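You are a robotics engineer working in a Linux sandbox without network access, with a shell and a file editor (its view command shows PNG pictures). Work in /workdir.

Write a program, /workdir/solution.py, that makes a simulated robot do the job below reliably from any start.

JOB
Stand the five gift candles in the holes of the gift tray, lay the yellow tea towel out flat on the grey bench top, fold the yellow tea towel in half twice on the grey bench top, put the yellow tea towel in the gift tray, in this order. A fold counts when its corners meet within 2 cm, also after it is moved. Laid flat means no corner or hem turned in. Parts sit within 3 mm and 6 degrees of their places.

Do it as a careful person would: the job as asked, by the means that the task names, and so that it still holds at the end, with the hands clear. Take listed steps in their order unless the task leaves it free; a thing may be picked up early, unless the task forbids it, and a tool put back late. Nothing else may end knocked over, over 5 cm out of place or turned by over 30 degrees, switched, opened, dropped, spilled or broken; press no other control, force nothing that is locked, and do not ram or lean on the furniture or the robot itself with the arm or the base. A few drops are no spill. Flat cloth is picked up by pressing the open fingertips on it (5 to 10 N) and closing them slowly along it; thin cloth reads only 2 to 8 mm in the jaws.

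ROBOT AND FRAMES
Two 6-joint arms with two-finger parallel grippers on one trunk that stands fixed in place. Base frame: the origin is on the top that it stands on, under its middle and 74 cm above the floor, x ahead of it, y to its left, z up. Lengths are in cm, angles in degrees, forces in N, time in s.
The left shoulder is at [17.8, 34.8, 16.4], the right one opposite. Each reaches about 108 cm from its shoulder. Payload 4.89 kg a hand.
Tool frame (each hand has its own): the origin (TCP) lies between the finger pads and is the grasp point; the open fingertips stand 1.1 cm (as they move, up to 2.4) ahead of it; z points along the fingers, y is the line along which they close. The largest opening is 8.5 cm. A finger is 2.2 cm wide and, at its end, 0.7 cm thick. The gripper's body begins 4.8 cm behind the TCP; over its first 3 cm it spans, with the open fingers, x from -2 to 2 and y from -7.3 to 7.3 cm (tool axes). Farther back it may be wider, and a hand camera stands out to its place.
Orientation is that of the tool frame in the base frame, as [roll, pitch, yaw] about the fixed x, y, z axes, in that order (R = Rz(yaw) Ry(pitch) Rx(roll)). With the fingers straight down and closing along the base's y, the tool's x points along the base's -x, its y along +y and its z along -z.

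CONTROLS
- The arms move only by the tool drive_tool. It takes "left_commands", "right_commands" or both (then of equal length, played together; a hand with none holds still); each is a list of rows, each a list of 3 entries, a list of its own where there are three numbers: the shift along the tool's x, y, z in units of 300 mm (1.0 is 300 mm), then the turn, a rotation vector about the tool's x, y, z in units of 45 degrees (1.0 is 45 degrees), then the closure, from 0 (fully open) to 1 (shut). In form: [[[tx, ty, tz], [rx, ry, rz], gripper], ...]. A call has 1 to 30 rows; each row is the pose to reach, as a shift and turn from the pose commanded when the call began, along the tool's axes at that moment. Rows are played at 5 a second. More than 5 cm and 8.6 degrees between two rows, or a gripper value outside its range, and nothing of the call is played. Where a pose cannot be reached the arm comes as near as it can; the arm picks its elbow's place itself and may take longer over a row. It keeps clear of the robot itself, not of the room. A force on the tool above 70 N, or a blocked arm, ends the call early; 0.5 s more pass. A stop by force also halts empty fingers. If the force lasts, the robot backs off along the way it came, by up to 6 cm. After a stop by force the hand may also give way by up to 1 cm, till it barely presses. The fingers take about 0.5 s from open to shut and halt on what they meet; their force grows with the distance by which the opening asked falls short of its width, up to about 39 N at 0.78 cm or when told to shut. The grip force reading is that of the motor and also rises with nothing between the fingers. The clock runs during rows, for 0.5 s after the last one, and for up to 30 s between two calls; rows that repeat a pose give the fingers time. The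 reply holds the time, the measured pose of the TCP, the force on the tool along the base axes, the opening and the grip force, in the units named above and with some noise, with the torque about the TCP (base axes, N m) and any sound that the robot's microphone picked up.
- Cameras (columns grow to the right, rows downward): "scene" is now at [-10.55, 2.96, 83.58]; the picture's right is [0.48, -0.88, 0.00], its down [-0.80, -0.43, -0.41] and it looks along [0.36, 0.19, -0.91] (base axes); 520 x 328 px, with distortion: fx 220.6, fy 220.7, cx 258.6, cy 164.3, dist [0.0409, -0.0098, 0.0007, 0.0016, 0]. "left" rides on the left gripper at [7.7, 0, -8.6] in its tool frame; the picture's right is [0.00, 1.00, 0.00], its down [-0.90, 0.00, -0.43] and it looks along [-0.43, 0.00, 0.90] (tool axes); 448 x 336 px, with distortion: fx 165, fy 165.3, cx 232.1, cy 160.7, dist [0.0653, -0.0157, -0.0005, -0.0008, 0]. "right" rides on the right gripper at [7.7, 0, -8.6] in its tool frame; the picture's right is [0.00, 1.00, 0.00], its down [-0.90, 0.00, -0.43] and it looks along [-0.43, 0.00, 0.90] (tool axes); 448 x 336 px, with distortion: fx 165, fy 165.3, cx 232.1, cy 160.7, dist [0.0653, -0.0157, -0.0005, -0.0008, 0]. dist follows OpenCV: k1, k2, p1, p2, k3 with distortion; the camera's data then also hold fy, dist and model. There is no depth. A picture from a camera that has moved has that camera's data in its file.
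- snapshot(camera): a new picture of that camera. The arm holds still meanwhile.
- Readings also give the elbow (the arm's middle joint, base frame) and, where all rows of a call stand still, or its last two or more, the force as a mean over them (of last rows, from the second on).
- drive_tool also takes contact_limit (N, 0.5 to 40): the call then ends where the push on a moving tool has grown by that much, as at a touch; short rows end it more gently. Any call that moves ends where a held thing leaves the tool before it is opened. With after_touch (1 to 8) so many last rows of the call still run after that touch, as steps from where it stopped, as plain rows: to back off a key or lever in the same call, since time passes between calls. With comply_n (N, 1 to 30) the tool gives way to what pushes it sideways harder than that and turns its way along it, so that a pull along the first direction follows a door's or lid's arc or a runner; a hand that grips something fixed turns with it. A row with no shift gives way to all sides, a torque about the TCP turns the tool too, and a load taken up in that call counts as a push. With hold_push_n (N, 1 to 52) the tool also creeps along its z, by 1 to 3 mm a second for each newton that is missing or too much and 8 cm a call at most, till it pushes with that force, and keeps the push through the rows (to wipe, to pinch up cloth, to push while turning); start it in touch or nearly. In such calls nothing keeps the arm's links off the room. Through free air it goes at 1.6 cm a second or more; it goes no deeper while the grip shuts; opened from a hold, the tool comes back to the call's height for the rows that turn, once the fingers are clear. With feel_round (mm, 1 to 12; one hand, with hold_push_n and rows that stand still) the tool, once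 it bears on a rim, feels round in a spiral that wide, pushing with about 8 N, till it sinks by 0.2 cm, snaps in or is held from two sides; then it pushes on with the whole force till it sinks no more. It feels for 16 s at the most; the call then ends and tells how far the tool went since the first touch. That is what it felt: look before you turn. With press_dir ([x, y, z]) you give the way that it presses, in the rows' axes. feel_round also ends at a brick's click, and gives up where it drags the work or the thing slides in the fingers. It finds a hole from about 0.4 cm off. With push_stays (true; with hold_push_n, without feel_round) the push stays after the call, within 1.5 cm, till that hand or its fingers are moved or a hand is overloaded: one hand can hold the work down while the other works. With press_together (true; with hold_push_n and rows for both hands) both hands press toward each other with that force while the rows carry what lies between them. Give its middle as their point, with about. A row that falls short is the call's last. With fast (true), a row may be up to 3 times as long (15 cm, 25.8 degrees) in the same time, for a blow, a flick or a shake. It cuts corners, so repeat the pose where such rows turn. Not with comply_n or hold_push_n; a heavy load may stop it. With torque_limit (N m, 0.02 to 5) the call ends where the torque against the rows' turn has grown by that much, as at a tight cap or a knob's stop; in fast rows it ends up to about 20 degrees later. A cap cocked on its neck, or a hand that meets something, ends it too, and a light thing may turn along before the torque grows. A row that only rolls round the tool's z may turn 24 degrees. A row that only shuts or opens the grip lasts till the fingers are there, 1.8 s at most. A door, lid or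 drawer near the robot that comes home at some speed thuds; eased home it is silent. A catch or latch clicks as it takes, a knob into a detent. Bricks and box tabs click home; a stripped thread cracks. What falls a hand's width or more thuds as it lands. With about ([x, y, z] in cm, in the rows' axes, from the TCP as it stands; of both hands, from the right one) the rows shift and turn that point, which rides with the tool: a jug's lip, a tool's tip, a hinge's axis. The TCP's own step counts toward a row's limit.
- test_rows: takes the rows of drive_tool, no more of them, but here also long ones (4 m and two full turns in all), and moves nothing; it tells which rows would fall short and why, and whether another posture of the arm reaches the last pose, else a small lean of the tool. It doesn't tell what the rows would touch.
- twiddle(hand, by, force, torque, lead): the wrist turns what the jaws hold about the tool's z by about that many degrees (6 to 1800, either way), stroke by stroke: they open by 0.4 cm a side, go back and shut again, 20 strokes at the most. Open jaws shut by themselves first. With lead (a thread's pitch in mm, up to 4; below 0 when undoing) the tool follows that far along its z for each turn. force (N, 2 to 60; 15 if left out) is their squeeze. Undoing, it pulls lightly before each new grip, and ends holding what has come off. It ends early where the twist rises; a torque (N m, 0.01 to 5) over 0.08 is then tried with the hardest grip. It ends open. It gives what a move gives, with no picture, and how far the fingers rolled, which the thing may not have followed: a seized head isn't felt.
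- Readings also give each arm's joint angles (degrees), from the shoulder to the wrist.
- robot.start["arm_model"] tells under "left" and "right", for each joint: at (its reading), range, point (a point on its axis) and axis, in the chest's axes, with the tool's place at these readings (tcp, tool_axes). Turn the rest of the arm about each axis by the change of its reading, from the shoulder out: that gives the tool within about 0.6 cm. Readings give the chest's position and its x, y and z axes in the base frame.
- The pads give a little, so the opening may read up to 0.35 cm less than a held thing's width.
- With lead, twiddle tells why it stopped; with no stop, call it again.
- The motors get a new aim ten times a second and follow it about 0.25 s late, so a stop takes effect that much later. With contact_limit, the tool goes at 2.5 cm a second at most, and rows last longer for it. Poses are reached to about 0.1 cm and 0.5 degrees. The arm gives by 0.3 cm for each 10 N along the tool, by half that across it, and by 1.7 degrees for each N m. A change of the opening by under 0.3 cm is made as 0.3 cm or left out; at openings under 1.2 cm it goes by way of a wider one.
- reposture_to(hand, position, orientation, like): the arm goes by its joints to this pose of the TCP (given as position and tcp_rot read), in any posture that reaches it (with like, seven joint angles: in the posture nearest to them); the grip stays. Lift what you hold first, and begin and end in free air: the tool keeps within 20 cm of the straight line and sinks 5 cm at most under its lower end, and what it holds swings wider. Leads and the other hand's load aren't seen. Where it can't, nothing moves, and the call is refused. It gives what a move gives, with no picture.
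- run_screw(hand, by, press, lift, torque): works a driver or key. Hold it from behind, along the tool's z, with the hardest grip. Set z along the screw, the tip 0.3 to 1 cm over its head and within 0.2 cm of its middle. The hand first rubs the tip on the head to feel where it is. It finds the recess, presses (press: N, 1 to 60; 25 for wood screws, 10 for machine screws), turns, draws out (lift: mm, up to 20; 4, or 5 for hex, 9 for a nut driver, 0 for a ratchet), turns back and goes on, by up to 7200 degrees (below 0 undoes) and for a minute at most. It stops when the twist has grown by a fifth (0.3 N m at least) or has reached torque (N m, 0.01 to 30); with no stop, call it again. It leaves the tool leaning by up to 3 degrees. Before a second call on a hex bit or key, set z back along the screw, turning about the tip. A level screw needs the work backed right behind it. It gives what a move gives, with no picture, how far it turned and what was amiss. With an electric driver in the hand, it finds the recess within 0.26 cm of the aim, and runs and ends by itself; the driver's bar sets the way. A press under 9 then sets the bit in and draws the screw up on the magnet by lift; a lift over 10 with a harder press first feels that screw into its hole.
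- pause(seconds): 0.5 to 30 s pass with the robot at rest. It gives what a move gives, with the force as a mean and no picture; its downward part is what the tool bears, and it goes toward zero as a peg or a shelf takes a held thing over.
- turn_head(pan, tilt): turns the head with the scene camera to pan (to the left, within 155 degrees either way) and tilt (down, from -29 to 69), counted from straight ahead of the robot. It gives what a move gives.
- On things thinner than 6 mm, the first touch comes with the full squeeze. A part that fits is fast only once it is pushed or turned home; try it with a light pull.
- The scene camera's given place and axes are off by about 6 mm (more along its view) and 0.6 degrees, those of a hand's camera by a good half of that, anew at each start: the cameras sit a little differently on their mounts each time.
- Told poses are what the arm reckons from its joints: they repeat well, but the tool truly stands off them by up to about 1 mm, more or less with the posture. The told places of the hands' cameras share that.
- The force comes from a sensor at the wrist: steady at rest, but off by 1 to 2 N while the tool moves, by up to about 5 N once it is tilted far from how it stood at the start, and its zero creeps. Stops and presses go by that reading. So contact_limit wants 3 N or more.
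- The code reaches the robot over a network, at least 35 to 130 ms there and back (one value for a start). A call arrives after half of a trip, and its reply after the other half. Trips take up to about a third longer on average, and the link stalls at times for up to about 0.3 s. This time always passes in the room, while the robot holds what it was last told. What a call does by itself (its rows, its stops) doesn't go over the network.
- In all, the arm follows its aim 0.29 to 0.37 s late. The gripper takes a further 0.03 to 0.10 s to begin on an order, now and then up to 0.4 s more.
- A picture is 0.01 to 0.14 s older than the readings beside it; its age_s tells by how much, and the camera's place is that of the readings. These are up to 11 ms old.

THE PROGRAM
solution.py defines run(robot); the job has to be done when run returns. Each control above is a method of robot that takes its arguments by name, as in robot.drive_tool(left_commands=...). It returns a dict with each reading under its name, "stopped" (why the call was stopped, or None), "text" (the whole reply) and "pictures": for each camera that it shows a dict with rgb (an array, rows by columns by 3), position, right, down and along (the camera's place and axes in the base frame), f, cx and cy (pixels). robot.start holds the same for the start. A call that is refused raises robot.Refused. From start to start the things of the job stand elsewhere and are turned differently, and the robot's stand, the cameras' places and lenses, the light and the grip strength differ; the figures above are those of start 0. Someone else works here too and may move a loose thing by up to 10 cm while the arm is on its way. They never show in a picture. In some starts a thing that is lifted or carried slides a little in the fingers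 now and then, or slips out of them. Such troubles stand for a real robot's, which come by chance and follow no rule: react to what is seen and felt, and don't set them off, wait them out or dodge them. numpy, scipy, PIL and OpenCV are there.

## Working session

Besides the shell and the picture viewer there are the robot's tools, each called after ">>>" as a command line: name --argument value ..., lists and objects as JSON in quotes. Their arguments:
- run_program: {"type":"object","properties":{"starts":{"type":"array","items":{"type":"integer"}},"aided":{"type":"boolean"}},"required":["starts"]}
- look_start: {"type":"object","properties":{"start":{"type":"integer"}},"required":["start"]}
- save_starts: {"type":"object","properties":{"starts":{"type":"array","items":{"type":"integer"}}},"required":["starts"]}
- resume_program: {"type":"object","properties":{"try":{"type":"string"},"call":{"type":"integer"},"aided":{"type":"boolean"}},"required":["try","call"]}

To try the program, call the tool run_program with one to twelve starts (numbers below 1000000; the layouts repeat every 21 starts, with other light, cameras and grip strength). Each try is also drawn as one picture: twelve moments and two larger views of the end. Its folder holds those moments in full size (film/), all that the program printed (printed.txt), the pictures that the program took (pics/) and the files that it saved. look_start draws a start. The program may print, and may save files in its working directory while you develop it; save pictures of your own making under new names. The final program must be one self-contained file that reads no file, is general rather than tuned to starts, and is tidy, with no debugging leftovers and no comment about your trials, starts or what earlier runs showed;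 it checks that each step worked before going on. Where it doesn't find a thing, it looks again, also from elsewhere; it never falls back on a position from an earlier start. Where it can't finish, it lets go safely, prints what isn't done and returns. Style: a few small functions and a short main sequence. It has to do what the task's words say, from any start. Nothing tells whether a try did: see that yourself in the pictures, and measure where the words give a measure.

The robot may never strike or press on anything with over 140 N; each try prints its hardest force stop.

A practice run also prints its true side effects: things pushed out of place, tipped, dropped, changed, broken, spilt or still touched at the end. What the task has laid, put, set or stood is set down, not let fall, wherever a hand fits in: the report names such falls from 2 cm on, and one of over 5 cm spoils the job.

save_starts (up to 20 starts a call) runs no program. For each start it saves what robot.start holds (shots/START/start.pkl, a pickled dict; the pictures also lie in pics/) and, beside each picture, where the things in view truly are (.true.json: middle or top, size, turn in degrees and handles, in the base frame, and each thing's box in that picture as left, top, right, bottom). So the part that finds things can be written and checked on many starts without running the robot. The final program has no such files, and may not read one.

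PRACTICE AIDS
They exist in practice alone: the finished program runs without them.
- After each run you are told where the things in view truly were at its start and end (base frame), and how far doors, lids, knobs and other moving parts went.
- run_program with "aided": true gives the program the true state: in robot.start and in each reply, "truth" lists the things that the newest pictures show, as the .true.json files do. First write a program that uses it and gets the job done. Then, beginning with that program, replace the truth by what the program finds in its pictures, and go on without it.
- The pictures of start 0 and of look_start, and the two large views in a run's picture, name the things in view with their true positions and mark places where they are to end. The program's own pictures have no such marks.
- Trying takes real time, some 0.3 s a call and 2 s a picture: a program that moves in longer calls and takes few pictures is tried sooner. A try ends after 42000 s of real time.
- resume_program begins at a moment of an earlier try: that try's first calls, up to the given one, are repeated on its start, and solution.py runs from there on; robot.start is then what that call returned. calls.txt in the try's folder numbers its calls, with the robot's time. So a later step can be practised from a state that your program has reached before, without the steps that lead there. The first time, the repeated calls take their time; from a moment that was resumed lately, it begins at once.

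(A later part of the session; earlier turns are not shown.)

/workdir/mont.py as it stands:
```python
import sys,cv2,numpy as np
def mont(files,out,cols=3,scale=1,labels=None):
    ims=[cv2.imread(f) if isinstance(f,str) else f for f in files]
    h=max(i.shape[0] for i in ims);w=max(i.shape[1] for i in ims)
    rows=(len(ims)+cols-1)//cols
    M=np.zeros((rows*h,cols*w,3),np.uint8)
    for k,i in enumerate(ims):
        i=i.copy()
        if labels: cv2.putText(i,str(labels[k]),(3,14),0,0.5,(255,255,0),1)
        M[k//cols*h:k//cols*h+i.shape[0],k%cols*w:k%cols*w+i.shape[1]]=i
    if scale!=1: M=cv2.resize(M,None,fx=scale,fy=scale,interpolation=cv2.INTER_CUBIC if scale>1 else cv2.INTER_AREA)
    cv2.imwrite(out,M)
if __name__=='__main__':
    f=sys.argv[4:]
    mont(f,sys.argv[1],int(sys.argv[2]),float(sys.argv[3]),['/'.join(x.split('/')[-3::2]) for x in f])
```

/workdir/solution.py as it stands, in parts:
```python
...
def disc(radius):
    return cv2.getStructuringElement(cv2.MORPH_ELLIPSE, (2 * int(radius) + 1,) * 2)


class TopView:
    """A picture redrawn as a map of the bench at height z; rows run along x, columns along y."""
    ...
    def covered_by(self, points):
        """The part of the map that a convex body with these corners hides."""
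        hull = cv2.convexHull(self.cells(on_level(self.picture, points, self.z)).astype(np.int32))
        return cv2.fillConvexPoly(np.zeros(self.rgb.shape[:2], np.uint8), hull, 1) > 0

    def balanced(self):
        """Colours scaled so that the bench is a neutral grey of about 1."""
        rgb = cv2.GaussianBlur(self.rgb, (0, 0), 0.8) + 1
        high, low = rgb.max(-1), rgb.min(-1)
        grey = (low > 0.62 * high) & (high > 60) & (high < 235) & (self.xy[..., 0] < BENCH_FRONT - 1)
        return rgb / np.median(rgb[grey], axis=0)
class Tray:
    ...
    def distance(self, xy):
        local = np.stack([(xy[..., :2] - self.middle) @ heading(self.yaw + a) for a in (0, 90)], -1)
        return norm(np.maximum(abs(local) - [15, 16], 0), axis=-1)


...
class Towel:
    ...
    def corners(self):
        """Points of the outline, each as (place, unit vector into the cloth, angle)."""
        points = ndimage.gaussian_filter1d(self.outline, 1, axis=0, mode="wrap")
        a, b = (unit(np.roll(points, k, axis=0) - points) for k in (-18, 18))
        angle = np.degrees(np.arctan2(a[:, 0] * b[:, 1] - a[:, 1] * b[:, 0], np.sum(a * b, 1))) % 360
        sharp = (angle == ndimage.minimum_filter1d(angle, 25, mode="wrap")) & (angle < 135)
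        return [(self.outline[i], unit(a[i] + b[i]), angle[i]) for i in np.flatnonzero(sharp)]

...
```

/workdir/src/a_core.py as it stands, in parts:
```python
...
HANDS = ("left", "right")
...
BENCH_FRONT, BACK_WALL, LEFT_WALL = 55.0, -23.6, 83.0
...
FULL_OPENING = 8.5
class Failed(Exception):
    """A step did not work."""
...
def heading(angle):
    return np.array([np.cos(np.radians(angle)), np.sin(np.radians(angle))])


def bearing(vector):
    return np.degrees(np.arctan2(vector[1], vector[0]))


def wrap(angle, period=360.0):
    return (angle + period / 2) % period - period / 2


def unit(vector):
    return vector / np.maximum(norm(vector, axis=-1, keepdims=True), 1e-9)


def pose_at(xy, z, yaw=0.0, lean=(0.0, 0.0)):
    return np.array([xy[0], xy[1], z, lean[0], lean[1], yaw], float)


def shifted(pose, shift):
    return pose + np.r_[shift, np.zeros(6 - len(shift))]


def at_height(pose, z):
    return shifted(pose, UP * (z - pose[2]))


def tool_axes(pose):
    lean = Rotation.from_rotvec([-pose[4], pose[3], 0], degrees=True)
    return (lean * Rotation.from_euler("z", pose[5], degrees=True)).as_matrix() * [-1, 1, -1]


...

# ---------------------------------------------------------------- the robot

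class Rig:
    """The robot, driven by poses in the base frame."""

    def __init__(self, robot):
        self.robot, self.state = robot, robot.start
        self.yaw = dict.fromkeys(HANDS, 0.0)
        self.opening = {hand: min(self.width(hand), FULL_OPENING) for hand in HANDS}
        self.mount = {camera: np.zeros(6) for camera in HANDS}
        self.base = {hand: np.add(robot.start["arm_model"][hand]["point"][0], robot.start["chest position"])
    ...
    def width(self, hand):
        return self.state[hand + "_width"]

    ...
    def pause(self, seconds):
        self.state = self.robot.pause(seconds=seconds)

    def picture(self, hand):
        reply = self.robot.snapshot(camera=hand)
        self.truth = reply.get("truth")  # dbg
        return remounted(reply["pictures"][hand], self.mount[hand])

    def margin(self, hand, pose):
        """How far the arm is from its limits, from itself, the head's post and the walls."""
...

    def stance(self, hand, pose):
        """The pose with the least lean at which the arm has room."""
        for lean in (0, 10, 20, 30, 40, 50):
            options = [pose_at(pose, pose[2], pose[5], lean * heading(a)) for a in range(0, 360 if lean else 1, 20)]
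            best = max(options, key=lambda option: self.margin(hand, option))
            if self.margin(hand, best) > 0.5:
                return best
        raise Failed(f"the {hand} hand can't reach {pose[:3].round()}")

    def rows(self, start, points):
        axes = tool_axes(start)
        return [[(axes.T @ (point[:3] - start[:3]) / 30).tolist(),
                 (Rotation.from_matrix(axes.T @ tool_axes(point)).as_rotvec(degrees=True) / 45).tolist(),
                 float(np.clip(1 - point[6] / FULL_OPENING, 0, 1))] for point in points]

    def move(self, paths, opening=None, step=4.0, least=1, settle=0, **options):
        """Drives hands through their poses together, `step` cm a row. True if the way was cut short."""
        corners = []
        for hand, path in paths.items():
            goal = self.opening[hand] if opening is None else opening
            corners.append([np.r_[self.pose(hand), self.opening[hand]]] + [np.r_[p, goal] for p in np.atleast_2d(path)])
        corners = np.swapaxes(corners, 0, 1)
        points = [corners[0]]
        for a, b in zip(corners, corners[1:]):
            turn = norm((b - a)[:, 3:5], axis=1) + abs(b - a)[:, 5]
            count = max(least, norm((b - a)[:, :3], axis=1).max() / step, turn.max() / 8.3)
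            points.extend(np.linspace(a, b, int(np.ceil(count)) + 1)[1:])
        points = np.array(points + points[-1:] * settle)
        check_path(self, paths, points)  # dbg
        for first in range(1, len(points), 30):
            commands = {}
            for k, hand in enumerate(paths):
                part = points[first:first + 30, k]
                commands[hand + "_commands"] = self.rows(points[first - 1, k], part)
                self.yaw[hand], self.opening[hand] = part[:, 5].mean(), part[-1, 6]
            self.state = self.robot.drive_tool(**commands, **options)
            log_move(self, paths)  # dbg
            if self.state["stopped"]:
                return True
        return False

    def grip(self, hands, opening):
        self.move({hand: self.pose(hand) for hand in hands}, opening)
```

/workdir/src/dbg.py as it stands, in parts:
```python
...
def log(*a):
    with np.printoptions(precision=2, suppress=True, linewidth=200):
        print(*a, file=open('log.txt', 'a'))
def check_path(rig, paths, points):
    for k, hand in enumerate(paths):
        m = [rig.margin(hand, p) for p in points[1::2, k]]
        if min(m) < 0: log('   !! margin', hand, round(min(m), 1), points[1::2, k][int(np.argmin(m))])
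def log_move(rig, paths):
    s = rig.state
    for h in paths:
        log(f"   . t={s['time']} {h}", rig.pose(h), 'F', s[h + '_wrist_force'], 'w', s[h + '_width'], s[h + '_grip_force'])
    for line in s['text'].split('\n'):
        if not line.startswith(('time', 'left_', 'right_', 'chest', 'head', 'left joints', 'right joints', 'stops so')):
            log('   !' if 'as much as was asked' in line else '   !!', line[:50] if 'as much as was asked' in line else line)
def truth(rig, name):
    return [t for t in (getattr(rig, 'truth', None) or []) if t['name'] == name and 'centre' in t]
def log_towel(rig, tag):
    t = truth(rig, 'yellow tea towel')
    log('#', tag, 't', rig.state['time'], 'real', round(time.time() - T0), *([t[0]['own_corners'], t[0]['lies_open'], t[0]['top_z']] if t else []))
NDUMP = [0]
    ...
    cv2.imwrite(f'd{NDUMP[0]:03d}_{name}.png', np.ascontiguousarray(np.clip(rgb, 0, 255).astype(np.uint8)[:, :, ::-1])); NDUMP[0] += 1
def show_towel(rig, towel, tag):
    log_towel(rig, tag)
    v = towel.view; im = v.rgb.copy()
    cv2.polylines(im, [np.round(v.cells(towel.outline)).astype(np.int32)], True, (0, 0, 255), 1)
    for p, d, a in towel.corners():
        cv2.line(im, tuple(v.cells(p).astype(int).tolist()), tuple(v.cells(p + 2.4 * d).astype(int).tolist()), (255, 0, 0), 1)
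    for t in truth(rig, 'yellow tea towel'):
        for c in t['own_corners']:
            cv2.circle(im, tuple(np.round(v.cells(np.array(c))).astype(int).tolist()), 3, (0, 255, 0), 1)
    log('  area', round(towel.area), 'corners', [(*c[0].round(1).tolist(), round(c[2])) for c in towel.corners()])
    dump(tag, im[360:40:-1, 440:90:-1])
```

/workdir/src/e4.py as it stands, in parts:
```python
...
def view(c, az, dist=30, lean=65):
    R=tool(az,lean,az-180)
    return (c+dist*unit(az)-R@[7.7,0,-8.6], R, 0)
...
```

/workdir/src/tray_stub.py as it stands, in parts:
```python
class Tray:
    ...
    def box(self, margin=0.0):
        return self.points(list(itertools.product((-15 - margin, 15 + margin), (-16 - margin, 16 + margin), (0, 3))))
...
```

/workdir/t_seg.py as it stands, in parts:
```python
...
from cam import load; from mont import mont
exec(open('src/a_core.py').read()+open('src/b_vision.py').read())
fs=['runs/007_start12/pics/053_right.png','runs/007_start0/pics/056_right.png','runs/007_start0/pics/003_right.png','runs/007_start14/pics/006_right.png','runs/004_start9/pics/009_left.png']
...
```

View /workdir/v/all.png

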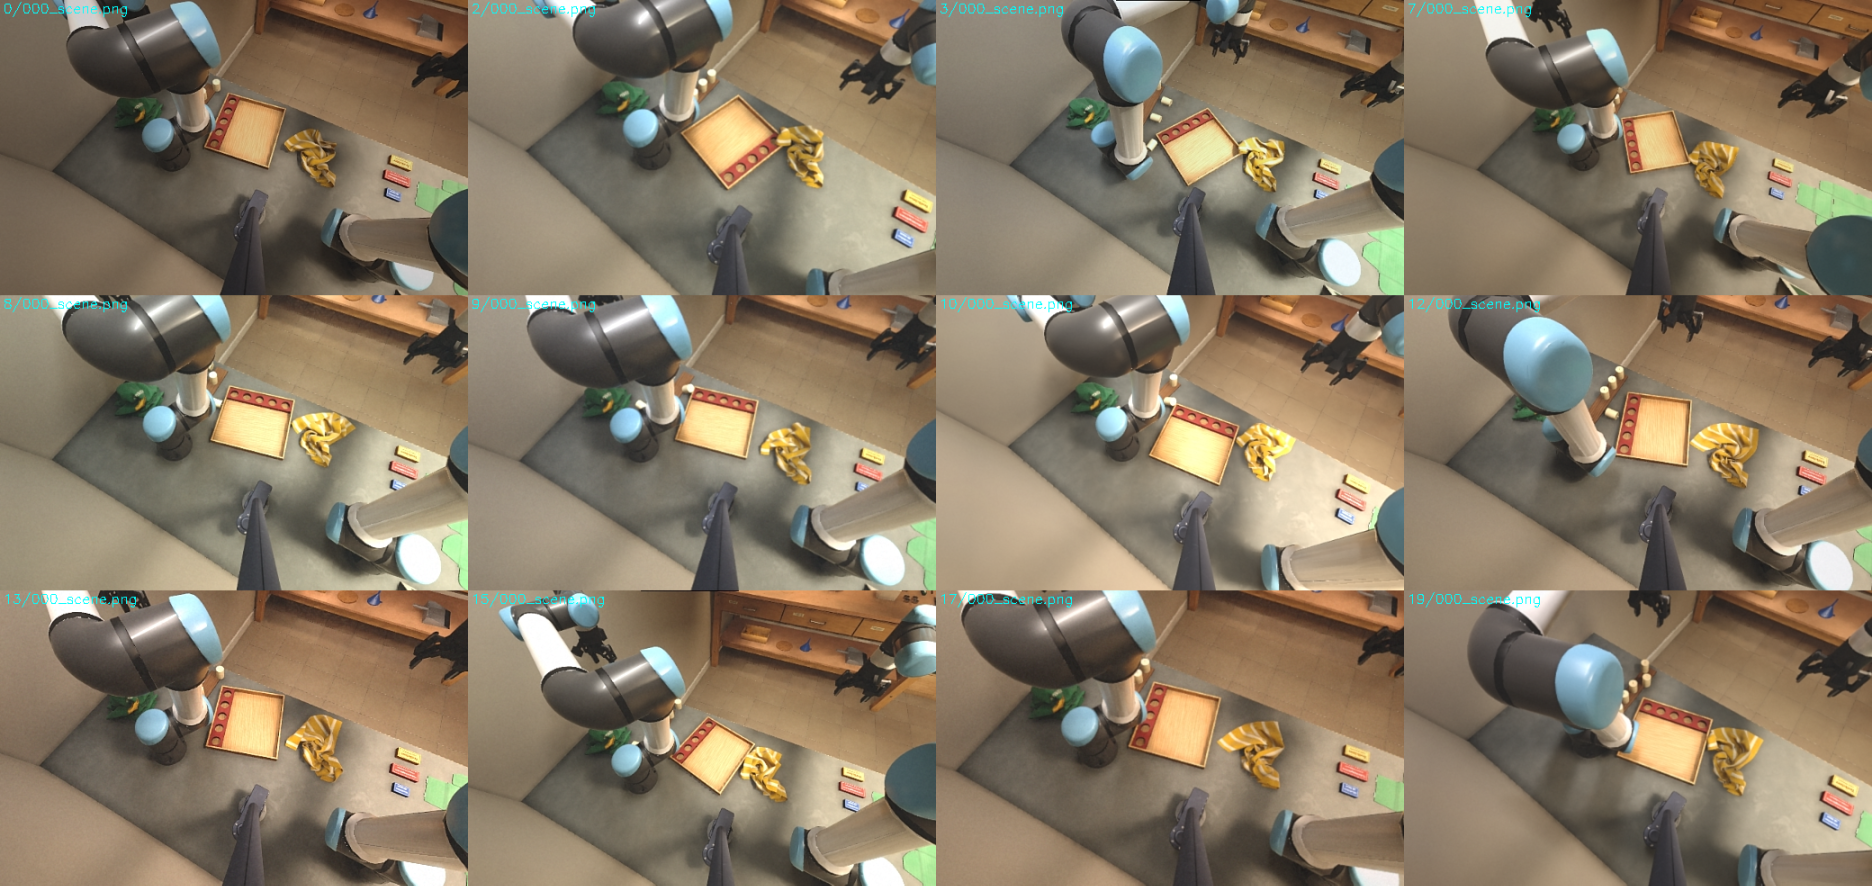

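```bash
cd /workdir && python3 mont.py v/a.png 5 1 runs/008_start*/d00*.png; grep -v "hardest" runs/008_start1/log.txt | cut -c1-220 | tail -70
```

```text
   !! margin left -1.5 [28.87 75.52 30.18 -0.    0.    0.    0.  ]
   . t=3.3 left [28.85 75.52 30.17 -0.    0.    0.  ] F [-0.3, 0.1, 0.1] w 0.0 27.3
   . t=3.3 right [47.39 -3.34 34.74 -0.1   0.   -0.1 ] F [0.2, 0.2, 0.0] w 0.0 32.3
   !! margin left -0.4 [28.85 75.52 30.17  1.16 -6.57  0.    0.  ]
   . t=7.6 left [45.98 23.98 21.97 -0.1  -0.1   0.2 ] F [0.3, 0.1, -0.2] w 0.0 26.8
   . t=9.3 right [ 50.25 -15.48  39.02  24.8   -0.21  -0.04] F [-0.5, 1.2, 0.7] w 8.53 0.0
# survey t 9.3 real 7 [[28.8, -15.9, 0.1], [33.8, -7.3, 0.1], [34.6, -0.3, 0.9], [53.5, -11.9, 0.1]] 0.24 7.4
  area 387 corners [(30.8, -20.4, 120), (36.2, -20.2, 117), (54.2, -10.4, 114), (33.8, 2.2, 93)]
   . t=12.8 right [ 31.8  -18.42   5.13   0.54   0.16  61.1 ] F [-0.3, 0.4, 1.3] w 4.24 0.0
   . t=15.2 right [ 32.07 -18.27   2.58  -0.08   0.27  61.1 ] F [-0.9, 0.2, 2.5] w 4.24 0.2
   ! stopped in row 9 (right hand): the force on the to
   . t=23.4 right [ 32.05 -18.3    2.76  -0.63  -0.11  60.9 ] F [0.5, -0.6, 9.2] w 0.51 3.5
   . t=24.6 left [45.97 23.97 21.97 -0.1  -0.1   0.2 ] F [0.3, 0.5, -0.3] w 0.0 26.8
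   . t=29.7 right [25.38 -6.4  61.67  0.36  0.03 60.8 ] F [-0.2, 0.1, -0.3] w 0.16 39.7
   . t=36.0 right [ 48.07 -31.6   30.07   0.27   0.08  60.8 ] F [-0.6, 0.6, 0.1] w 0.16 39.9
   . t=38.5 left [38.16 -6.43 21.16 25.    0.12 -0.16] F [-0.4, 0.7, -0.8] w 8.53 0.0
# trail t 38.5 real 93 [[43.2, -35.1, 27.5], [42.6, -24.0, 0.3], [26.4, -5.1, 0.1], [42.7, -26.3, 0.1]] 0.25 28.8
  area 483 corners [(49.0, -49.4, 84), (56.4, -49.2, 95), (50.2, -31.4, 119), (47.2, -25.6, 133), (43.6, -16.4, 81), (40.6, -9.6, 122), (26.6, -5.2, 94)]
tip (array([26.6, -5.2]), array([ 0.56, -0.83]), np.float64(93.64348798794187))
   . t=41.7 left [ 27.97  -7.15   4.99   0.11  -0.17 -56.3 ] F [0.3, 0.1, -0.1] w 4.21 0.1
   . t=44.1 left [ 28.01  -7.18   2.4    0.11  -0.17 -56.3 ] F [-0.1, 0.1, 1.2] w 4.21 0.1
   ! stopped in row 9 (left hand): the force on the too
   . t=52.7 left [ 27.99  -7.26   2.56  -0.     0.36 -56.2 ] F [-1.0, 1.2, 9.3] w 0.19 39.7
   . t=56.0 left [ 41.96   3.45  33.79   0.17  -0.25 -56.3 ] F [0.4, -0.2, -0.3] w 0.19 39.7
   . t=56.0 right [ 42.   -34.46  33.98   0.27   0.08  60.8 ] F [0.0, 0.9, -0.1] w 0.16 39.2
   . t=62.0 left [ 41.94  12.98  33.92   0.14  -0.03 -56.4 ] F [0.6, -3.2, -0.2] w 0.19 39.6
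   . t=62.0 right [ 42.   -44.07  33.94  -0.18  -0.13  60.8 ] F [-0.3, 3.3, 0.0] w 0.16 39.9
   ! stopped in row 27 (left hand): the force on the to
span 57.0500350569568
# stretched t 62.0 real 156 [[39.4, -48.3, 28.5], [41.8, -25.1, 4.9], [40.5, 15.2, 31.4], [43.0, -8.8, 10.2]] 0.14 32.6
   . t=68.9 left [ 30.48   2.86   7.2   -0.33   0.14 -55.9 ] F [0.4, 0.1, -0.1] w 0.19 39.8
   . t=68.9 right [ 31.75 -44.33   9.48  -0.17   0.1   60.8 ] F [0.2, 0.2, 0.3] w 0.16 39.6
   . t=70.0 left [ 28.23  -0.02   4.95  -0.28   0.05 -55.9 ] F [0.1, 0.6, 0.0] w 0.19 39.6
   . t=70.0 right [ 30.01 -44.11   8.01  -0.17   0.1   60.8 ] F [-0.2, 0.4, 0.5] w 0.16 40.2
   . t=71.1 left [ 28.23  -0.02   4.96  -0.33   0.14 -55.9 ] F [0.2, 0.3, 0.0] w 4.0 0.0
   . t=72.6 left [ 28.18   0.01  12.95  -0.33   0.14 -55.9 ] F [-0.1, -0.2, 0.1] w 4.0 0.1
   . t=75.3 left [ 51.25 -17.58  22.93  25.1   -0.37   0.01] F [-0.2, 0.5, -0.8] w 8.48 0.1
# M t 75.3 real 195 [[31.6, -49.7, 5.9], [57.1, -28.6, 0.2], [25.4, -1.4, 0.1], [52.2, -11.4, 0.1]] 0.51 6.7
  area 853 corners [(26.0, -1.6, 69), (28.2, -54.4, 64), (56.4, -27.8, 86), (52.0, -11.6, 93), (30.2, 3.6, 113)]
   . t=77.6 left [ 54.05 -27.41   5.15  -0.08   0.12 -11.7 ] F [0.3, 0.0, -0.1] w 4.24 0.0
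   . t=80.2 left [ 54.11 -27.36   2.39  -0.08   0.12 -11.7 ] F [0.1, -0.1, 1.3] w 4.24 0.6
   ! stopped in row 10 (left hand): the force on the to
   . t=83.0 left [ 54.11 -27.4    2.56   0.18   0.37 -11.8 ] F [-0.2, -1.8, 5.2] w 0.0 32.4
FAILED the fingers caught no cloth
```

View /workdir/v/a.png

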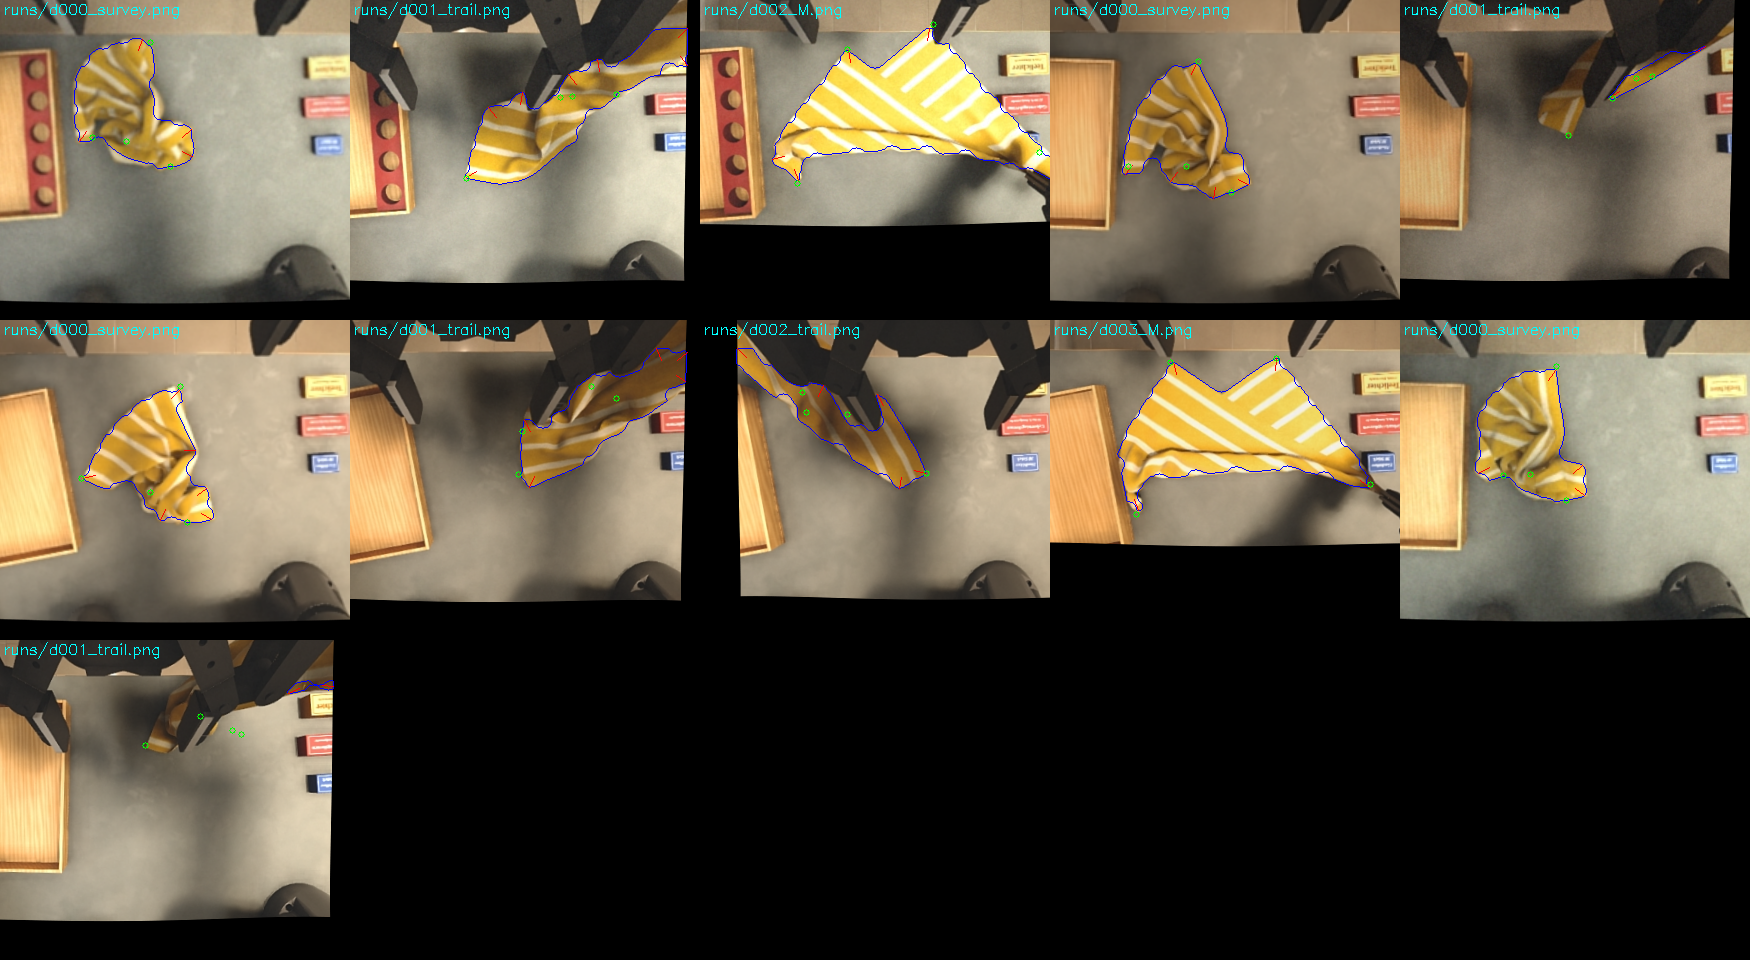

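```bash
cd /workdir && cat > off.py <<'E'
import pickle, sys, types
def load(*mods):
    m = types.ModuleType('sol'); src = ''.join(open(f'/workdir/src/{x}.py').read() for x in mods)
    exec(compile(src, 'sol', 'exec'), m.__dict__); return m
class Fake:
    def __init__(self, s=0): self.start = pickle.load(open(f'/workdir/shots/{s}/start.pkl', 'rb'))
def things(s):
    import json
    seen = {}
    for c in ('scene', 'left', 'right'):
        for t in json.load(open(f'/workdir/shots/{s}/pics/000_{c}.true.json'))['things']:
            t.pop('box', None); seen[json.dumps(t)] = t
    return list(seen.values())
E
cat > t1.py <<'E'
from off import *
import numpy as np, time
S=load('a_core','dbg','b_vision','tray_stub')
rig=S.Rig(Fake(0)); print(rig.base)
for hand in S.HANDS:
  for z in (2.7,14,55):
    print(hand,z,'cols y 10..-45 step -5')
    for x in range(35,4,-5):
        print(x,' '.join(f"{min(9,rig.margin(hand,S.pose_at((x,y),z))):4.0f}" for y in range(10,-46,-5)))
for s in range(21):
    T=things(s); t=[t for t in T if t['name']=='gift tray' and 'centre' in t][0]; b=[t for t in T if t['name']=='candle board']
    tr=S.Tray(t['centre'],t['yaw']); B=tr.box(); r=S.Rig(Fake(s))
    print(s,t['centre'][:2],t['yaw'],'y',B[:,1].min().round(1),B[:,1].max().round(1),'board',[(x['centre'][:2],x['yaw'],x['tilt']) for x in b], r.base['right'].round(1), [x['top'][:2] for x in T if x['name']=='grey bench top'],[x['centre'][:2] for x in T if x['name'].startswith('birthday')])
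E
python3 t1.py; tail -8 runs/008_start1/calls.txt | cut -c1-150
```

```text
{'left': array([ 6. , 42. , 16.4]), 'right': array([  6. , -42. ,  16.4])}
left 2.7 cols y 10..-45 step -5
35    9    9    9    9    9    9    9    9    9    8    3   -2
30    9    9    9    9    9    9    9    9    9    9    5    0
25    9    9    9    9    9    9    9    9    9    9    6    1
20    8    6    5    5    4    6    8    9    9    9    7    2
15    5    1   -0    1    0    2    5    8    9    9    8    3
10    3   -2   -5   -2   -4   -2    2    6    9    9    8    3
5    1   -3   -5   -4   -8   -5   -0    4    8    8    8    3
left 14 cols y 10..-45 step -5
35    9    9    9    9    9    9    9    9    9    6    1   -5
30    6    9    9    9    9    9    9    9    9    7    2   -3
25    3    6    8    9    9    9    9    9    9    8    4   -2
20   -0    3    5    5    4    6    8    9    9    9    5   -1
15   -2    1   -0    1    0    2    5    8    9    9    5    1
10   -3   -2   -5   -2   -4   -2    2    6    9    9    6    1
5   -2   -3   -5   -4   -8   -5   -0    4    7    7    6    1
left 55 cols y 10..-45 step -5
35    9    8    6    4    1   -3   -6   -9  -12  -16  -20  -23
30    7    9    7    5    2   -2   -5   -8  -11  -15  -18  -22
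25    4    6    8    6    3    1   -3   -7  -10  -14  -17  -21
20    1    3    5    5    4    1   -3   -6   -9  -13  -17  -20
15   -1    1   -0    1    0    2   -2   -5   -9  -12  -16  -20
10   -1   -2   -5   -2   -4   -2   -2   -5   -8  -12  -16  -20
5   -1   -3   -5   -4   -8   -5   -2   -5   -8  -12  -16  -20
right 2.7 cols y 10..-45 step -5
35    9    9    9    9    9    9    9    8    6    5    4    5
30    9    9    9    9    9    9    7    5    3    1    0    1
25    9    9    9    9    9    8    4    2   -1   -2   -3   -3
20    4    5    5    6    8    6    2   -1   -3   -3  -21  -21
15    0    1   -0    1    5    2   -3   -3   -3  -24  -26  -26
10   -4   -2   -5   -2    3    0   -7   -3  -22  -27  -31  -30
5   -8   -4   -5   -3    1   -0   -1   -3  -23  -28  -33  -32
right 14 cols y 10..-45 step -5
35    9    9    9    9    9    9    7    6    5    4    4    5
30    9    9    9    9    6    4    2   -0   -1   -3   -2    1
25    9    9    8    6    3   -0   -4   -7   -8   -9   -6    1
20    4    5    5    3   -0   -4   -9  -13  -14  -12  -21  -21
15    0    1   -0    1   -2   -7  -12  -18  -18  -24  -26  -26
10   -4   -2   -5   -2   -3   -7  -14  -21  -22  -27  -31  -30
5   -8   -4   -5   -3   -2   -6  -12  -20  -23  -28  -33  -32
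right 55 cols y 10..-45 step -5
35    1    4    6    8    9    9    8    8    8    7    8    9
30    2    5    7    9    7    5    4    4    4    4    5    7
25    3    6    8    6    4    2    0    0    1    1    3    8
20    4    5    5    3    1   -1   -3   -3   -2   -1  -21  -21
15    0    1   -0    1   -1   -3   -6   -7   -5  -24  -26  -26
10   -4   -2   -5   -2   -1   -4   -7   -9  -22  -27  -31  -30
5   -8   -4   -5   -3   -1   -3   -6  -10  -23  -28  -33  -32
0 [33.3, 18.9] 99.0 y 1.6 36.2 board [([32.7, 46.9], 89.0, 0)] [  6.  -42.   16.4] [[15.7, -10.4]] [[41.4, -46.8]]
1 [35.3, 21.2] -86.0 y 5.1 37.3 board [([36.4, 46.8], 97.0, 0)] [  6.  -42.   16.4] [[15.7, -10.4]] []
2 [30.7, 19.1] -105.0 y 0.5 37.7 board [([37.3, 45.1], 90.0, 0)] [  6.  -42.   16.4] [[15.7, -10.4]] []
3 [29.6, 10.3] 60.0 y -10.7 31.3 board [] [  6.  -42.   16.4] [[15.7, -10.4]] [[41.4, -46.8]]
4 [29.8, 16.3] 108.0 y -2.9 35.5 board [([35.6, 43.9], 89.0, 0)] [  6.  -42.   16.4] [[15.7, -10.4]] [[41.4, -46.8]]
5 [33.3, 17.2] -178.0 y 0.7 33.7 board [([33.9, 42.6], 86.0, 0)] [  6.  -42.   16.4] [[15.7, -10.4]] [[41.4, -46.8]]
6 [37.3, 15.5] 95.0 y -0.8 31.8 board [] [  6.  -42.   16.4] [[15.7, -10.4]] [[41.4, -46.8]]
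7 [30.9, 15.0] 129.0 y -6.7 36.7 board [([37.1, 44.7], 98.0, 0)] [  6.  -42.   16.4] [[15.7, -10.4]] [[41.4, -46.8]]
8 [32.8, 16.5] 13.0 y -2.5 35.5 board [([36.5, 44.0], 92.0, 0)] [  6.  -42.   16.4] [[15.7, -10.3]] [[41.4, -46.8]]
9 [33.4, 17.9] 13.0 y -1.1 36.9 board [([35.5, 44.2], 90.0, 0)] [  6.  -42.   16.4] [[15.7, -10.4]] [[41.4, -46.8]]
10 [26.8, 16.3] 12.0 y -2.5 35.1 board [([35.0, 44.9], 86.0, 0)] [  6.  -42.   16.4] [[15.7, -10.4]] []
11 [35.2, 17.5] 10.0 y -0.9 35.9 board [([35.4, 45.2], 82.0, 0)] [  6.  -42.   16.4] [[15.7, -10.4]] [[41.4, -46.8]]
12 [31.1, 16.7] 110.0 y -2.9 36.3 board [([35.0, 44.8], 90.0, 0)] [  6.  -42.   16.4] [[15.7, -10.3]] [[41.4, -46.8]]
13 [33.1, 18.2] 107.0 y -0.8 37.2 board [([35.5, 44.2], 90.0, 0)] [  6.  -42.   16.4] [[15.7, -10.4]] [[41.4, -46.8]]
14 [34.6, 19.3] 88.0 y 3.8 34.8 board [([31.9, 44.8], 93.0, 0)] [  6.  -42.   16.4] [[15.7, -10.3]] []
15 [32.8, 16.5] 78.0 y -1.5 34.5 board [([32.9, 47.8], 102.0, 0)] [  6.  -42.   16.4] [[15.7, -10.4]] [[41.4, -46.8]]
16 [29.6, 17.6] 80.0 y 0.0 35.2 board [([37.9, 47.5], 88.0, 0)] [  6.  -42.   16.4] [[15.7, -10.4]] []
17 [30.2, 19.7] 101.0 y 1.9 37.5 board [([35.2, 44.5], 90.0, 0)] [  6.  -42.   16.4] [[15.7, -10.4]] [[41.4, -46.8]]
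18 [34.8, 15.4] 89.0 y 0.1 30.7 board [] [  6.  -42.   16.4] [[15.7, -10.4]] [[41.4, -46.8]]
19 [26.0, 16.8] 15.0 y -2.5 36.1 board [([37.7, 43.1], 93.0, 0)] [  6.  -42.   16.4] [[15.7, -10.4]] []
20 [33.9, 19.5] 89.0 y 4.2 34.8 board [([36.5, 44.0], 87.0, 0)] [  6.  -42.   16.4] [[15.7, -10.4]] []
23 70.0 s drive_tool
24 71.1 s drive_tool
25 72.6 s drive_tool
26 75.3 s drive_tool
27 75.4 s snapshot
28 77.6 s drive_tool
29 80.2 s drive_tool
30 83.0 s drive_tool
```

```bash
cd /workdir && python3 - <<'E'
import re
s=open('src/a_core.py').read()
a=s.index("    def stance(self"); b=s.index("    def rows(self")
s=s[:a]+'''    def stance(self, hand, pose, ways=range(0, 360, 20)):
        """The pose, tipped as little as gives the arm room, toward one of the bearings in `ways`."""
        for lean in (0, 10, 20, 30, 40, 50):
            options = [shifted(pose, np.r_[0, 0, 0, lean * heading(way)]) for way in (ways if lean else [0])]
            best = max(options, key=lambda option: self.margin(hand, option))
            if self.margin(hand, best) > 0.5:
                return best
        raise Failed(f"the {hand} hand can't reach {pose[:3].round()}")

    def route(self, hands, a, b, depth=3):
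        """Poses of the hands that lead from a to b, tipped on the way where an arm would lack room."""
        between = np.linspace(a, b, 9)
        room = np.array([[self.margin(hand, pose) for hand, pose in zip(hands, poses)] for poses in between])
        lack = (np.minimum(room[[0, -1]].min(0) - 0.5, 0) - room).max(1)
        if depth == 0 or lack.max() <= 0:
            return [b]
        via = np.array([self.stance(hand, pose) for hand, pose in zip(hands, between[lack.argmax()])])
        return self.route(hands, a, via, depth - 1) + self.route(hands, via, b, depth - 1)

'''+s[b:]
a=s.index("    def rows(self"); b=s.index("    def grip(self")
s=s[:a]+'''    def move(self, paths, opening=None, step=4.0, least=1, settle=0, **options):
        """Drives hands through their poses together, `step` cm a row. True if the way was cut short."""
        hands = list(paths)
        points = [np.array([self.pose(hand) for hand in hands])]
        opened_by = 0
        for goal in np.stack([np.atleast_2d(path) for path in paths.values()], 1):
            for corner in self.route(hands, points[-1], goal):
                way = corner - points[-1]
                turn = norm(way[:, 3:5], axis=1) + abs(way[:, 5])
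                count = max(least, norm(way[:, :3], axis=1).max() / step, turn.max() / 8.3)
                points.extend(np.linspace(points[-1], corner, int(np.ceil(count)) + 1)[1:])
            opened_by = opened_by or len(points) - 1
        points = np.array(points + points[-1:] * settle)
        check_path(self, paths, points)  # dbg
        openings = [np.interp(range(len(points)), [0, opened_by], [now, now if opening is None else opening])
                    for now in map(self.opening.get, hands)]
        for first in range(1, len(points), 30):
            commands, part = {}, slice(first, first + 30)
            for k, hand in enumerate(hands):
                commands[hand + "_commands"] = rows_from(points[first - 1, k], points[part, k], openings[k][part])
                self.yaw[hand], self.opening[hand] = points[part, k, 5].mean(), openings[k][part][-1]
            self.state = self.robot.drive_tool(**commands, **options)
            log_move(self, paths)  # dbg
            if self.state["stopped"]:
                return True
        return False

'''+s[b:]
s=s.replace('''# ---------------------------------------------------------------- the robot

''','''# ---------------------------------------------------------------- the robot

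def rows_from(start, poses, openings):
    axes = tool_axes(start)
    return [[(axes.T @ (pose - start)[:3] / 30).tolist(),
             (Rotation.from_matrix(axes.T @ tool_axes(pose)).as_rotvec(degrees=True) / 45).tolist(),
             float(np.clip(1 - opening / FULL_OPENING, 0, 1))] for pose, opening in zip(poses, openings)]


''')
open('src/a_core.py','w').write(s)

d=open('src/dbg.py').read()
d=d.replace("'stops so')):","'stops so', 'hardest', 'the hardest')) and 'hardest' not in line:")
d=d.replace('''    for p, d, a in towel.corners():
        cv2.line(im, tuple(v.cells(p).astype(int).tolist()), tuple(v.cells(p + 2.4 * d).astype(int).tolist()), (255, 0, 0), 1)
''','''    for p in marks:
        cv2.drawMarker(im, tuple(np.round(v.cells(np.array(p))).astype(int).tolist()), (255, 0, 0), 0, 7)
''').replace("def show_towel(rig, towel, tag):","def show_towel(rig, towel, tag, *marks):")
d=d.replace("""'corners', [(*c[0].round(1).tolist(), round(c[2])) for c in towel.corners()])""","*marks)")
d=d.replace("""log(f"   . t={s['time']} {h}",""","""log(f"   . {rig.robot.n} t={s['time']} {h}",""")
d=d.replace("log('#', tag, 't',","log('#', tag, 'call', rig.robot.n, 't',")
d+='''class Counted:
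    def __init__(self, robot): self.r, self.n, self.start, self.Refused = robot, 0, robot.start, robot.Refused
    def __getattr__(self, name):
        def call(**k):
            self.n += 1
            return getattr(self.r, name)(**k)
        return call
def make_rig(robot):
    robot = Counted(robot)
    if 'arm_model' not in robot.start:
        robot.start = dict(robot.start, arm_model={'left': {'point': [[6, 42, 0]]}, 'right': {'point': [[6, -42, 0]]}})
    rig = Rig(robot); rig.truth = robot.start.get('truth')
    for h in HANDS:
        if rig.width(h) < 1.2: rig.opening[h] = 0
    return rig
'''
open('src/dbg.py','w').write(d)
E
cat > src/e_towel.py <<'E'


# ---------------------------------------------------------------- seeing the towel

TOWEL_LENGTH, TOWEL_WIDTH = 48.0, 33.6
LANE = -15.5        # y of the middle of the strip of bench between the tray and the right arm
CLOTH_LEVEL = 2.7   # height of the TCP when shut fingers just clear the bench


class Towel:
    """The towel's outline in one picture."""

    def __init__(self, picture, tray, z=0.2):
        self.view = view = TopView(picture, z)
        red, green, blue = np.moveaxis(view.balanced(), -1, 0)
        self.yellowness = (green - blue) / (green + 0.03)
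        yellow = (self.yellowness > 0.26) & (green > 0.55 * red) & (green < 1.1 * red)
        yellow &= ~view.covered_by(tray.box(0.5)) & (view.xy[..., 0] < BENCH_FRONT + 1.5)
        yellow = cv2.morphologyEx(yellow.astype(np.uint8), cv2.MORPH_OPEN, disc(1))
        labels, count = ndimage.label(cv2.morphologyEx(yellow, cv2.MORPH_CLOSE, disc(1.4 * view.SCALE)))
        sizes = ndimage.sum(self.yellowness > 0.4, labels, range(1, count + 1))
        if count == 0 or sizes.max() < 5 * view.SCALE ** 2:
            raise Failed("the towel is not in view")
        self.mask = ndimage.binary_fill_holes(labels == 1 + sizes.argmax())
        self.points = view.xy[self.mask]
        self.area, self.middle = len(self.points) / view.SCALE ** 2, self.points.mean(0)
        cells = cv2.findContours(self.mask.astype(np.uint8), cv2.RETR_EXTERNAL, cv2.CHAIN_APPROX_NONE)[0][0][:, 0]
        self.outline = view.xy[cells[:, 1], cells[:, 0]]

    def tip(self, toward):
        """The point of the outline that lies farthest toward a bearing."""
        return self.outline[np.argmax(self.outline @ heading(toward))]

    def spot(self, tip, depth=3.0):
        """Where and at which yaw to pinch a tip of the outline."""
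        inward = unit(self.points[norm(self.points - tip, axis=1) < 6].mean(0) - tip)
        return tip + depth * inward, wrap(bearing(inward), 180)


def park(rig, *hands):
    places = {"left": (46, 24), "right": (46, -52)}
    rig.move({hand: [rig.stance(hand, at_height(rig.pose(hand), max(rig.pose(hand)[2], 14))),
                     pose_at(places[hand], 22)] for hand in hands})


def look_down(rig, hand, xy, height):
    """A picture with the hand's camera straight above xy."""
    rig.move({hand: rig.stance(hand, pose_at(np.add(xy, (3.3, 0)), height - 11, 0, (25, 0)))}, FULL_OPENING)
    return rig.picture(hand)


def survey_towel(rig, tray):
    park(rig, "left")
    towel = Towel(look_down(rig, "right", (47, LANE), 54), tray)
    show_towel(rig, towel, "survey")  # dbg
    return towel


# ---------------------------------------------------------------- handling cloth

def press_on(rig, hand, xy, yaw, opening, force):
    pose = rig.stance(hand, pose_at(xy, 5, yaw), (yaw, yaw + 180))
    if rig.move({hand: [rig.stance(hand, at_height(pose, 11)), pose]}, opening):
        raise Failed(f"the {hand} hand was held up")
    rig.move({hand: at_height(pose, 1.5)}, step=0.4, contact_limit=4)
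    rig.move({hand: rig.pose(hand)}, least=3, hold_push_n=force)


def pinch(rig, hand, xy, yaw):
    """Presses the open fingertips on the cloth and closes them along it."""
    press_on(rig, hand, xy, yaw, 3.6, 7)
    rig.move({hand: rig.pose(hand)}, 0, least=5, settle=1, hold_push_n=7)
    if not holds_cloth(rig, [hand]):
        raise Failed("the fingers caught no cloth")


def holds_cloth(rig, hands):
    return all(rig.width(hand) > 0.08 for hand in hands)


def carry(rig, paths, step=3.0, **options):
    cut_short = rig.move(paths, step=step, **options)
    if not holds_cloth(rig, paths):
        raise Failed("the towel slipped out")
    return cut_short


def let_go(rig, *hands):
    rig.grip(hands, 4.0)
    rig.move({hand: rig.stance(hand, shifted(rig.pose(hand), -8 * tool_axes(rig.pose(hand))[:, 2]))
              for hand in hands}, step=2.5)


def abreast(rig, x, z, span, y=LANE):
    """Poses of both hands side by side, `span` apart."""
    return {hand: rig.stance(hand, pose_at((x, y + side * span / 2), z, rig.pose(hand)[5]))
            for hand, side in zip(HANDS, (1, -1))}


def joined(*steps):
    return {hand: [step[hand] for step in steps] for hand in steps[0]}


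def stretch(rig, x, z, slack, most):
    """Draws the hands apart till the cloth between them is taut; gives their distance."""
    carry(rig, abreast(rig, x, z, slack))
    carry(rig, abreast(rig, x, z, most), step=0.4, contact_limit=3.5)
    return norm((rig.pose("left") - rig.pose("right"))[:3])


# ---------------------------------------------------------------- spreading the towel

def take_lowest_corner(rig, tray, holder, taker):
    """Lets the towel hang from one hand, trails its lowest corner on the bench and pinches that."""
    side = 1 if holder == "left" else -1
    start, end = np.array([24, LANE + 3 - 3 * side]), np.array([57, LANE - 1 + 11 * side])
    now = rig.pose(holder)
    park(rig, taker)
    carry(rig, {holder: [rig.stance(holder, pose_at(xy, z, now[5]))
                         for xy, z in (((now[:2] + (40, LANE)) / 2, max(now[2], 30)), (start, 62))]})
    rig.pause(1)
    carry(rig, {holder: rig.stance(holder, pose_at(end, 18, now[5]))}, step=2.5)
    rig.move({taker: rig.stance(taker, pose_at(start + (7, 0), 22, bearing(end - start)))}, FULL_OPENING)
    towel = Towel(rig.picture(taker), tray)
    spot = towel.spot(towel.tip(bearing(start - end)))
    show_towel(rig, towel, "trail", spot[0])  # dbg
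    pinch(rig, taker, *spot)


def take_diagonal(rig, tray, towel):
    """Ends with two opposite corners in the hands; gives their distance."""
    holder, taker = "right", "left"
    pinch(rig, holder, *towel.spot(towel.tip(-20), 3.5))
    for _ in range(4):
        take_lowest_corner(rig, tray, holder, taker)
        span = stretch(rig, 42, 34, 38, 59)
        log("span", span); rig.picture(taker); log_towel(rig, "stretched")  # dbg
        if span > np.hypot(TOWEL_LENGTH, TOWEL_WIDTH) - 5:
            return span
        carry(rig, abreast(rig, 40, 36, 22))
        let_go(rig, holder)
        holder, taker = taker, holder
    raise Failed("found no opposite corners")


def take_short_edge(rig, tray, span):
    """Lays down the towel that hangs from its diagonal; the left hand then takes the corner next to the right hand's."""
    y = LANE + 1
    low = {"left": rig.stance("left", pose_at((21, 0), 6, rig.pose("left")[5])),
           "right": rig.stance("right", pose_at((24, y - span / 2 + 1), 6, rig.pose("right")[5]))}
    way = [abreast(rig, x, z, span - 2, y) for x, z in ((60, 33), (60, 21), (44, 21), (30, 13))]
    carry(rig, joined(*way, low), step=2.5)
    let_go(rig, "left")
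    towel = Towel(look_down(rig, "left", (50, y - 5), 34), tray)
    tip = towel.tip(-20)
    show_towel(rig, towel, "M", tip)  # dbg
    if abs(norm(tip - rig.pose("right")[:2]) - TOWEL_WIDTH + 3) > 6:
        raise Failed("no corner lies next to the held one")
    pinch(rig, "left", *towel.spot(tip))


def lay_flat(rig):
    """Lets the towel hang from a short edge and draws it onto the bench over the front edge."""
    span = stretch(rig, 42, 53, TOWEL_WIDTH - 10, TOWEL_WIDTH) - 1
    log("span", span); rig.robot.snapshot(camera="scene"); rig.picture("left"); log_towel(rig, "stretched")  # dbg
    carry(rig, abreast(rig, 63, 53, span), step=2)
    carry(rig, joined(*(abreast(rig, x, z, span) for x, z in ((63, 22), (48, 16), (30, 7), (17, CLOTH_LEVEL + 0.3)))), step=2.5)
    rig.robot.snapshot(camera="scene"); rig.picture("left"); log_towel(rig, "laid")  # dbg
    let_go(rig, *HANDS)
E
cat > src/e5.py <<'E'
def slide_tray(rig, tray, goal):
    ways = []
    for x, y, turn in ((-14.7, 0, 90), (-1, 15.7, 0), (-1, -15.7, 0)):
        yaw = wrap(tray.yaw + turn, 180)
        ways.append([pose_at(t.points([x, y, 0]), 3.4, yaw + wrap(t.yaw - tray.yaw)) for t in (tray, goal)])
    start, end = max(ways, key=lambda way: min(min(rig.margin('left', at_height(p, z)) for p in way for z in (3.4, 10)), 1) * 20 + way[0][1])
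    rig.move({'left': [rig.stance('left', at_height(start, 12)), start]}, 3.0)
    rig.grip(['left'], 0)
    rig.move({'left': end}, step=0.8, least=int(abs(end - start)[5] / 3) + 1)
    log('torque', rig.state['left_torque'])
    let_go(rig, 'left')
def true_tray(rig):
    t = truth(rig, 'gift tray')[0]; log('tray', t['centre'], t['yaw']); return Tray(t['centre'], t['yaw'])
def run(robot):
    rig = make_rig(robot); tray = true_tray(rig)
    rig.robot.turn_head(pan=-15, tilt=52)
    try:
        park(rig, 'right'); park(rig, 'left')
        yaw = round(tray.yaw / 90) * 90
        goal = Tray((tray.middle[0], 20 if yaw % 180 else 21), yaw); log('goal', goal.middle, yaw)
        slide_tray(rig, tray, goal)
        look_down(rig, 'left', (40, 20), 40); tray = true_tray(rig)
        towel = survey_towel(rig, tray)
        span = take_diagonal(rig, tray, towel)
        take_short_edge(rig, tray, span)
        lay_flat(rig)
        towel = survey_towel(rig, tray)
        near = towel.outline[abs(towel.outline[:, 1] - towel.middle[1]) < 1]; p = near[near[:, 0].argmin()]
        press_on(rig, 'right', p + (4, 0), 0, 8.5, 5)
        rig.move({'right': shifted(rig.pose('right'), (6 - p[0], 0))}, step=1, hold_push_n=5)
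        rig.move({'right': rig.stance('right', shifted(rig.pose('right'), (2, 0, 6)))})
        survey_towel(rig, tray)
    except Failed as e:
        log('FAILED', e)
E
cat > mk.sh <<'E'
#!/bin/bash
cd /workdir/src; cat $(for m in "$@"; do echo $m.py; done) > ../solution.py; python3 -m py_compile ../solution.py
E
chmod +x mk.sh; ./mk.sh a_core dbg b_vision tray_stub e_towel e5
```

```text
(no output)
```

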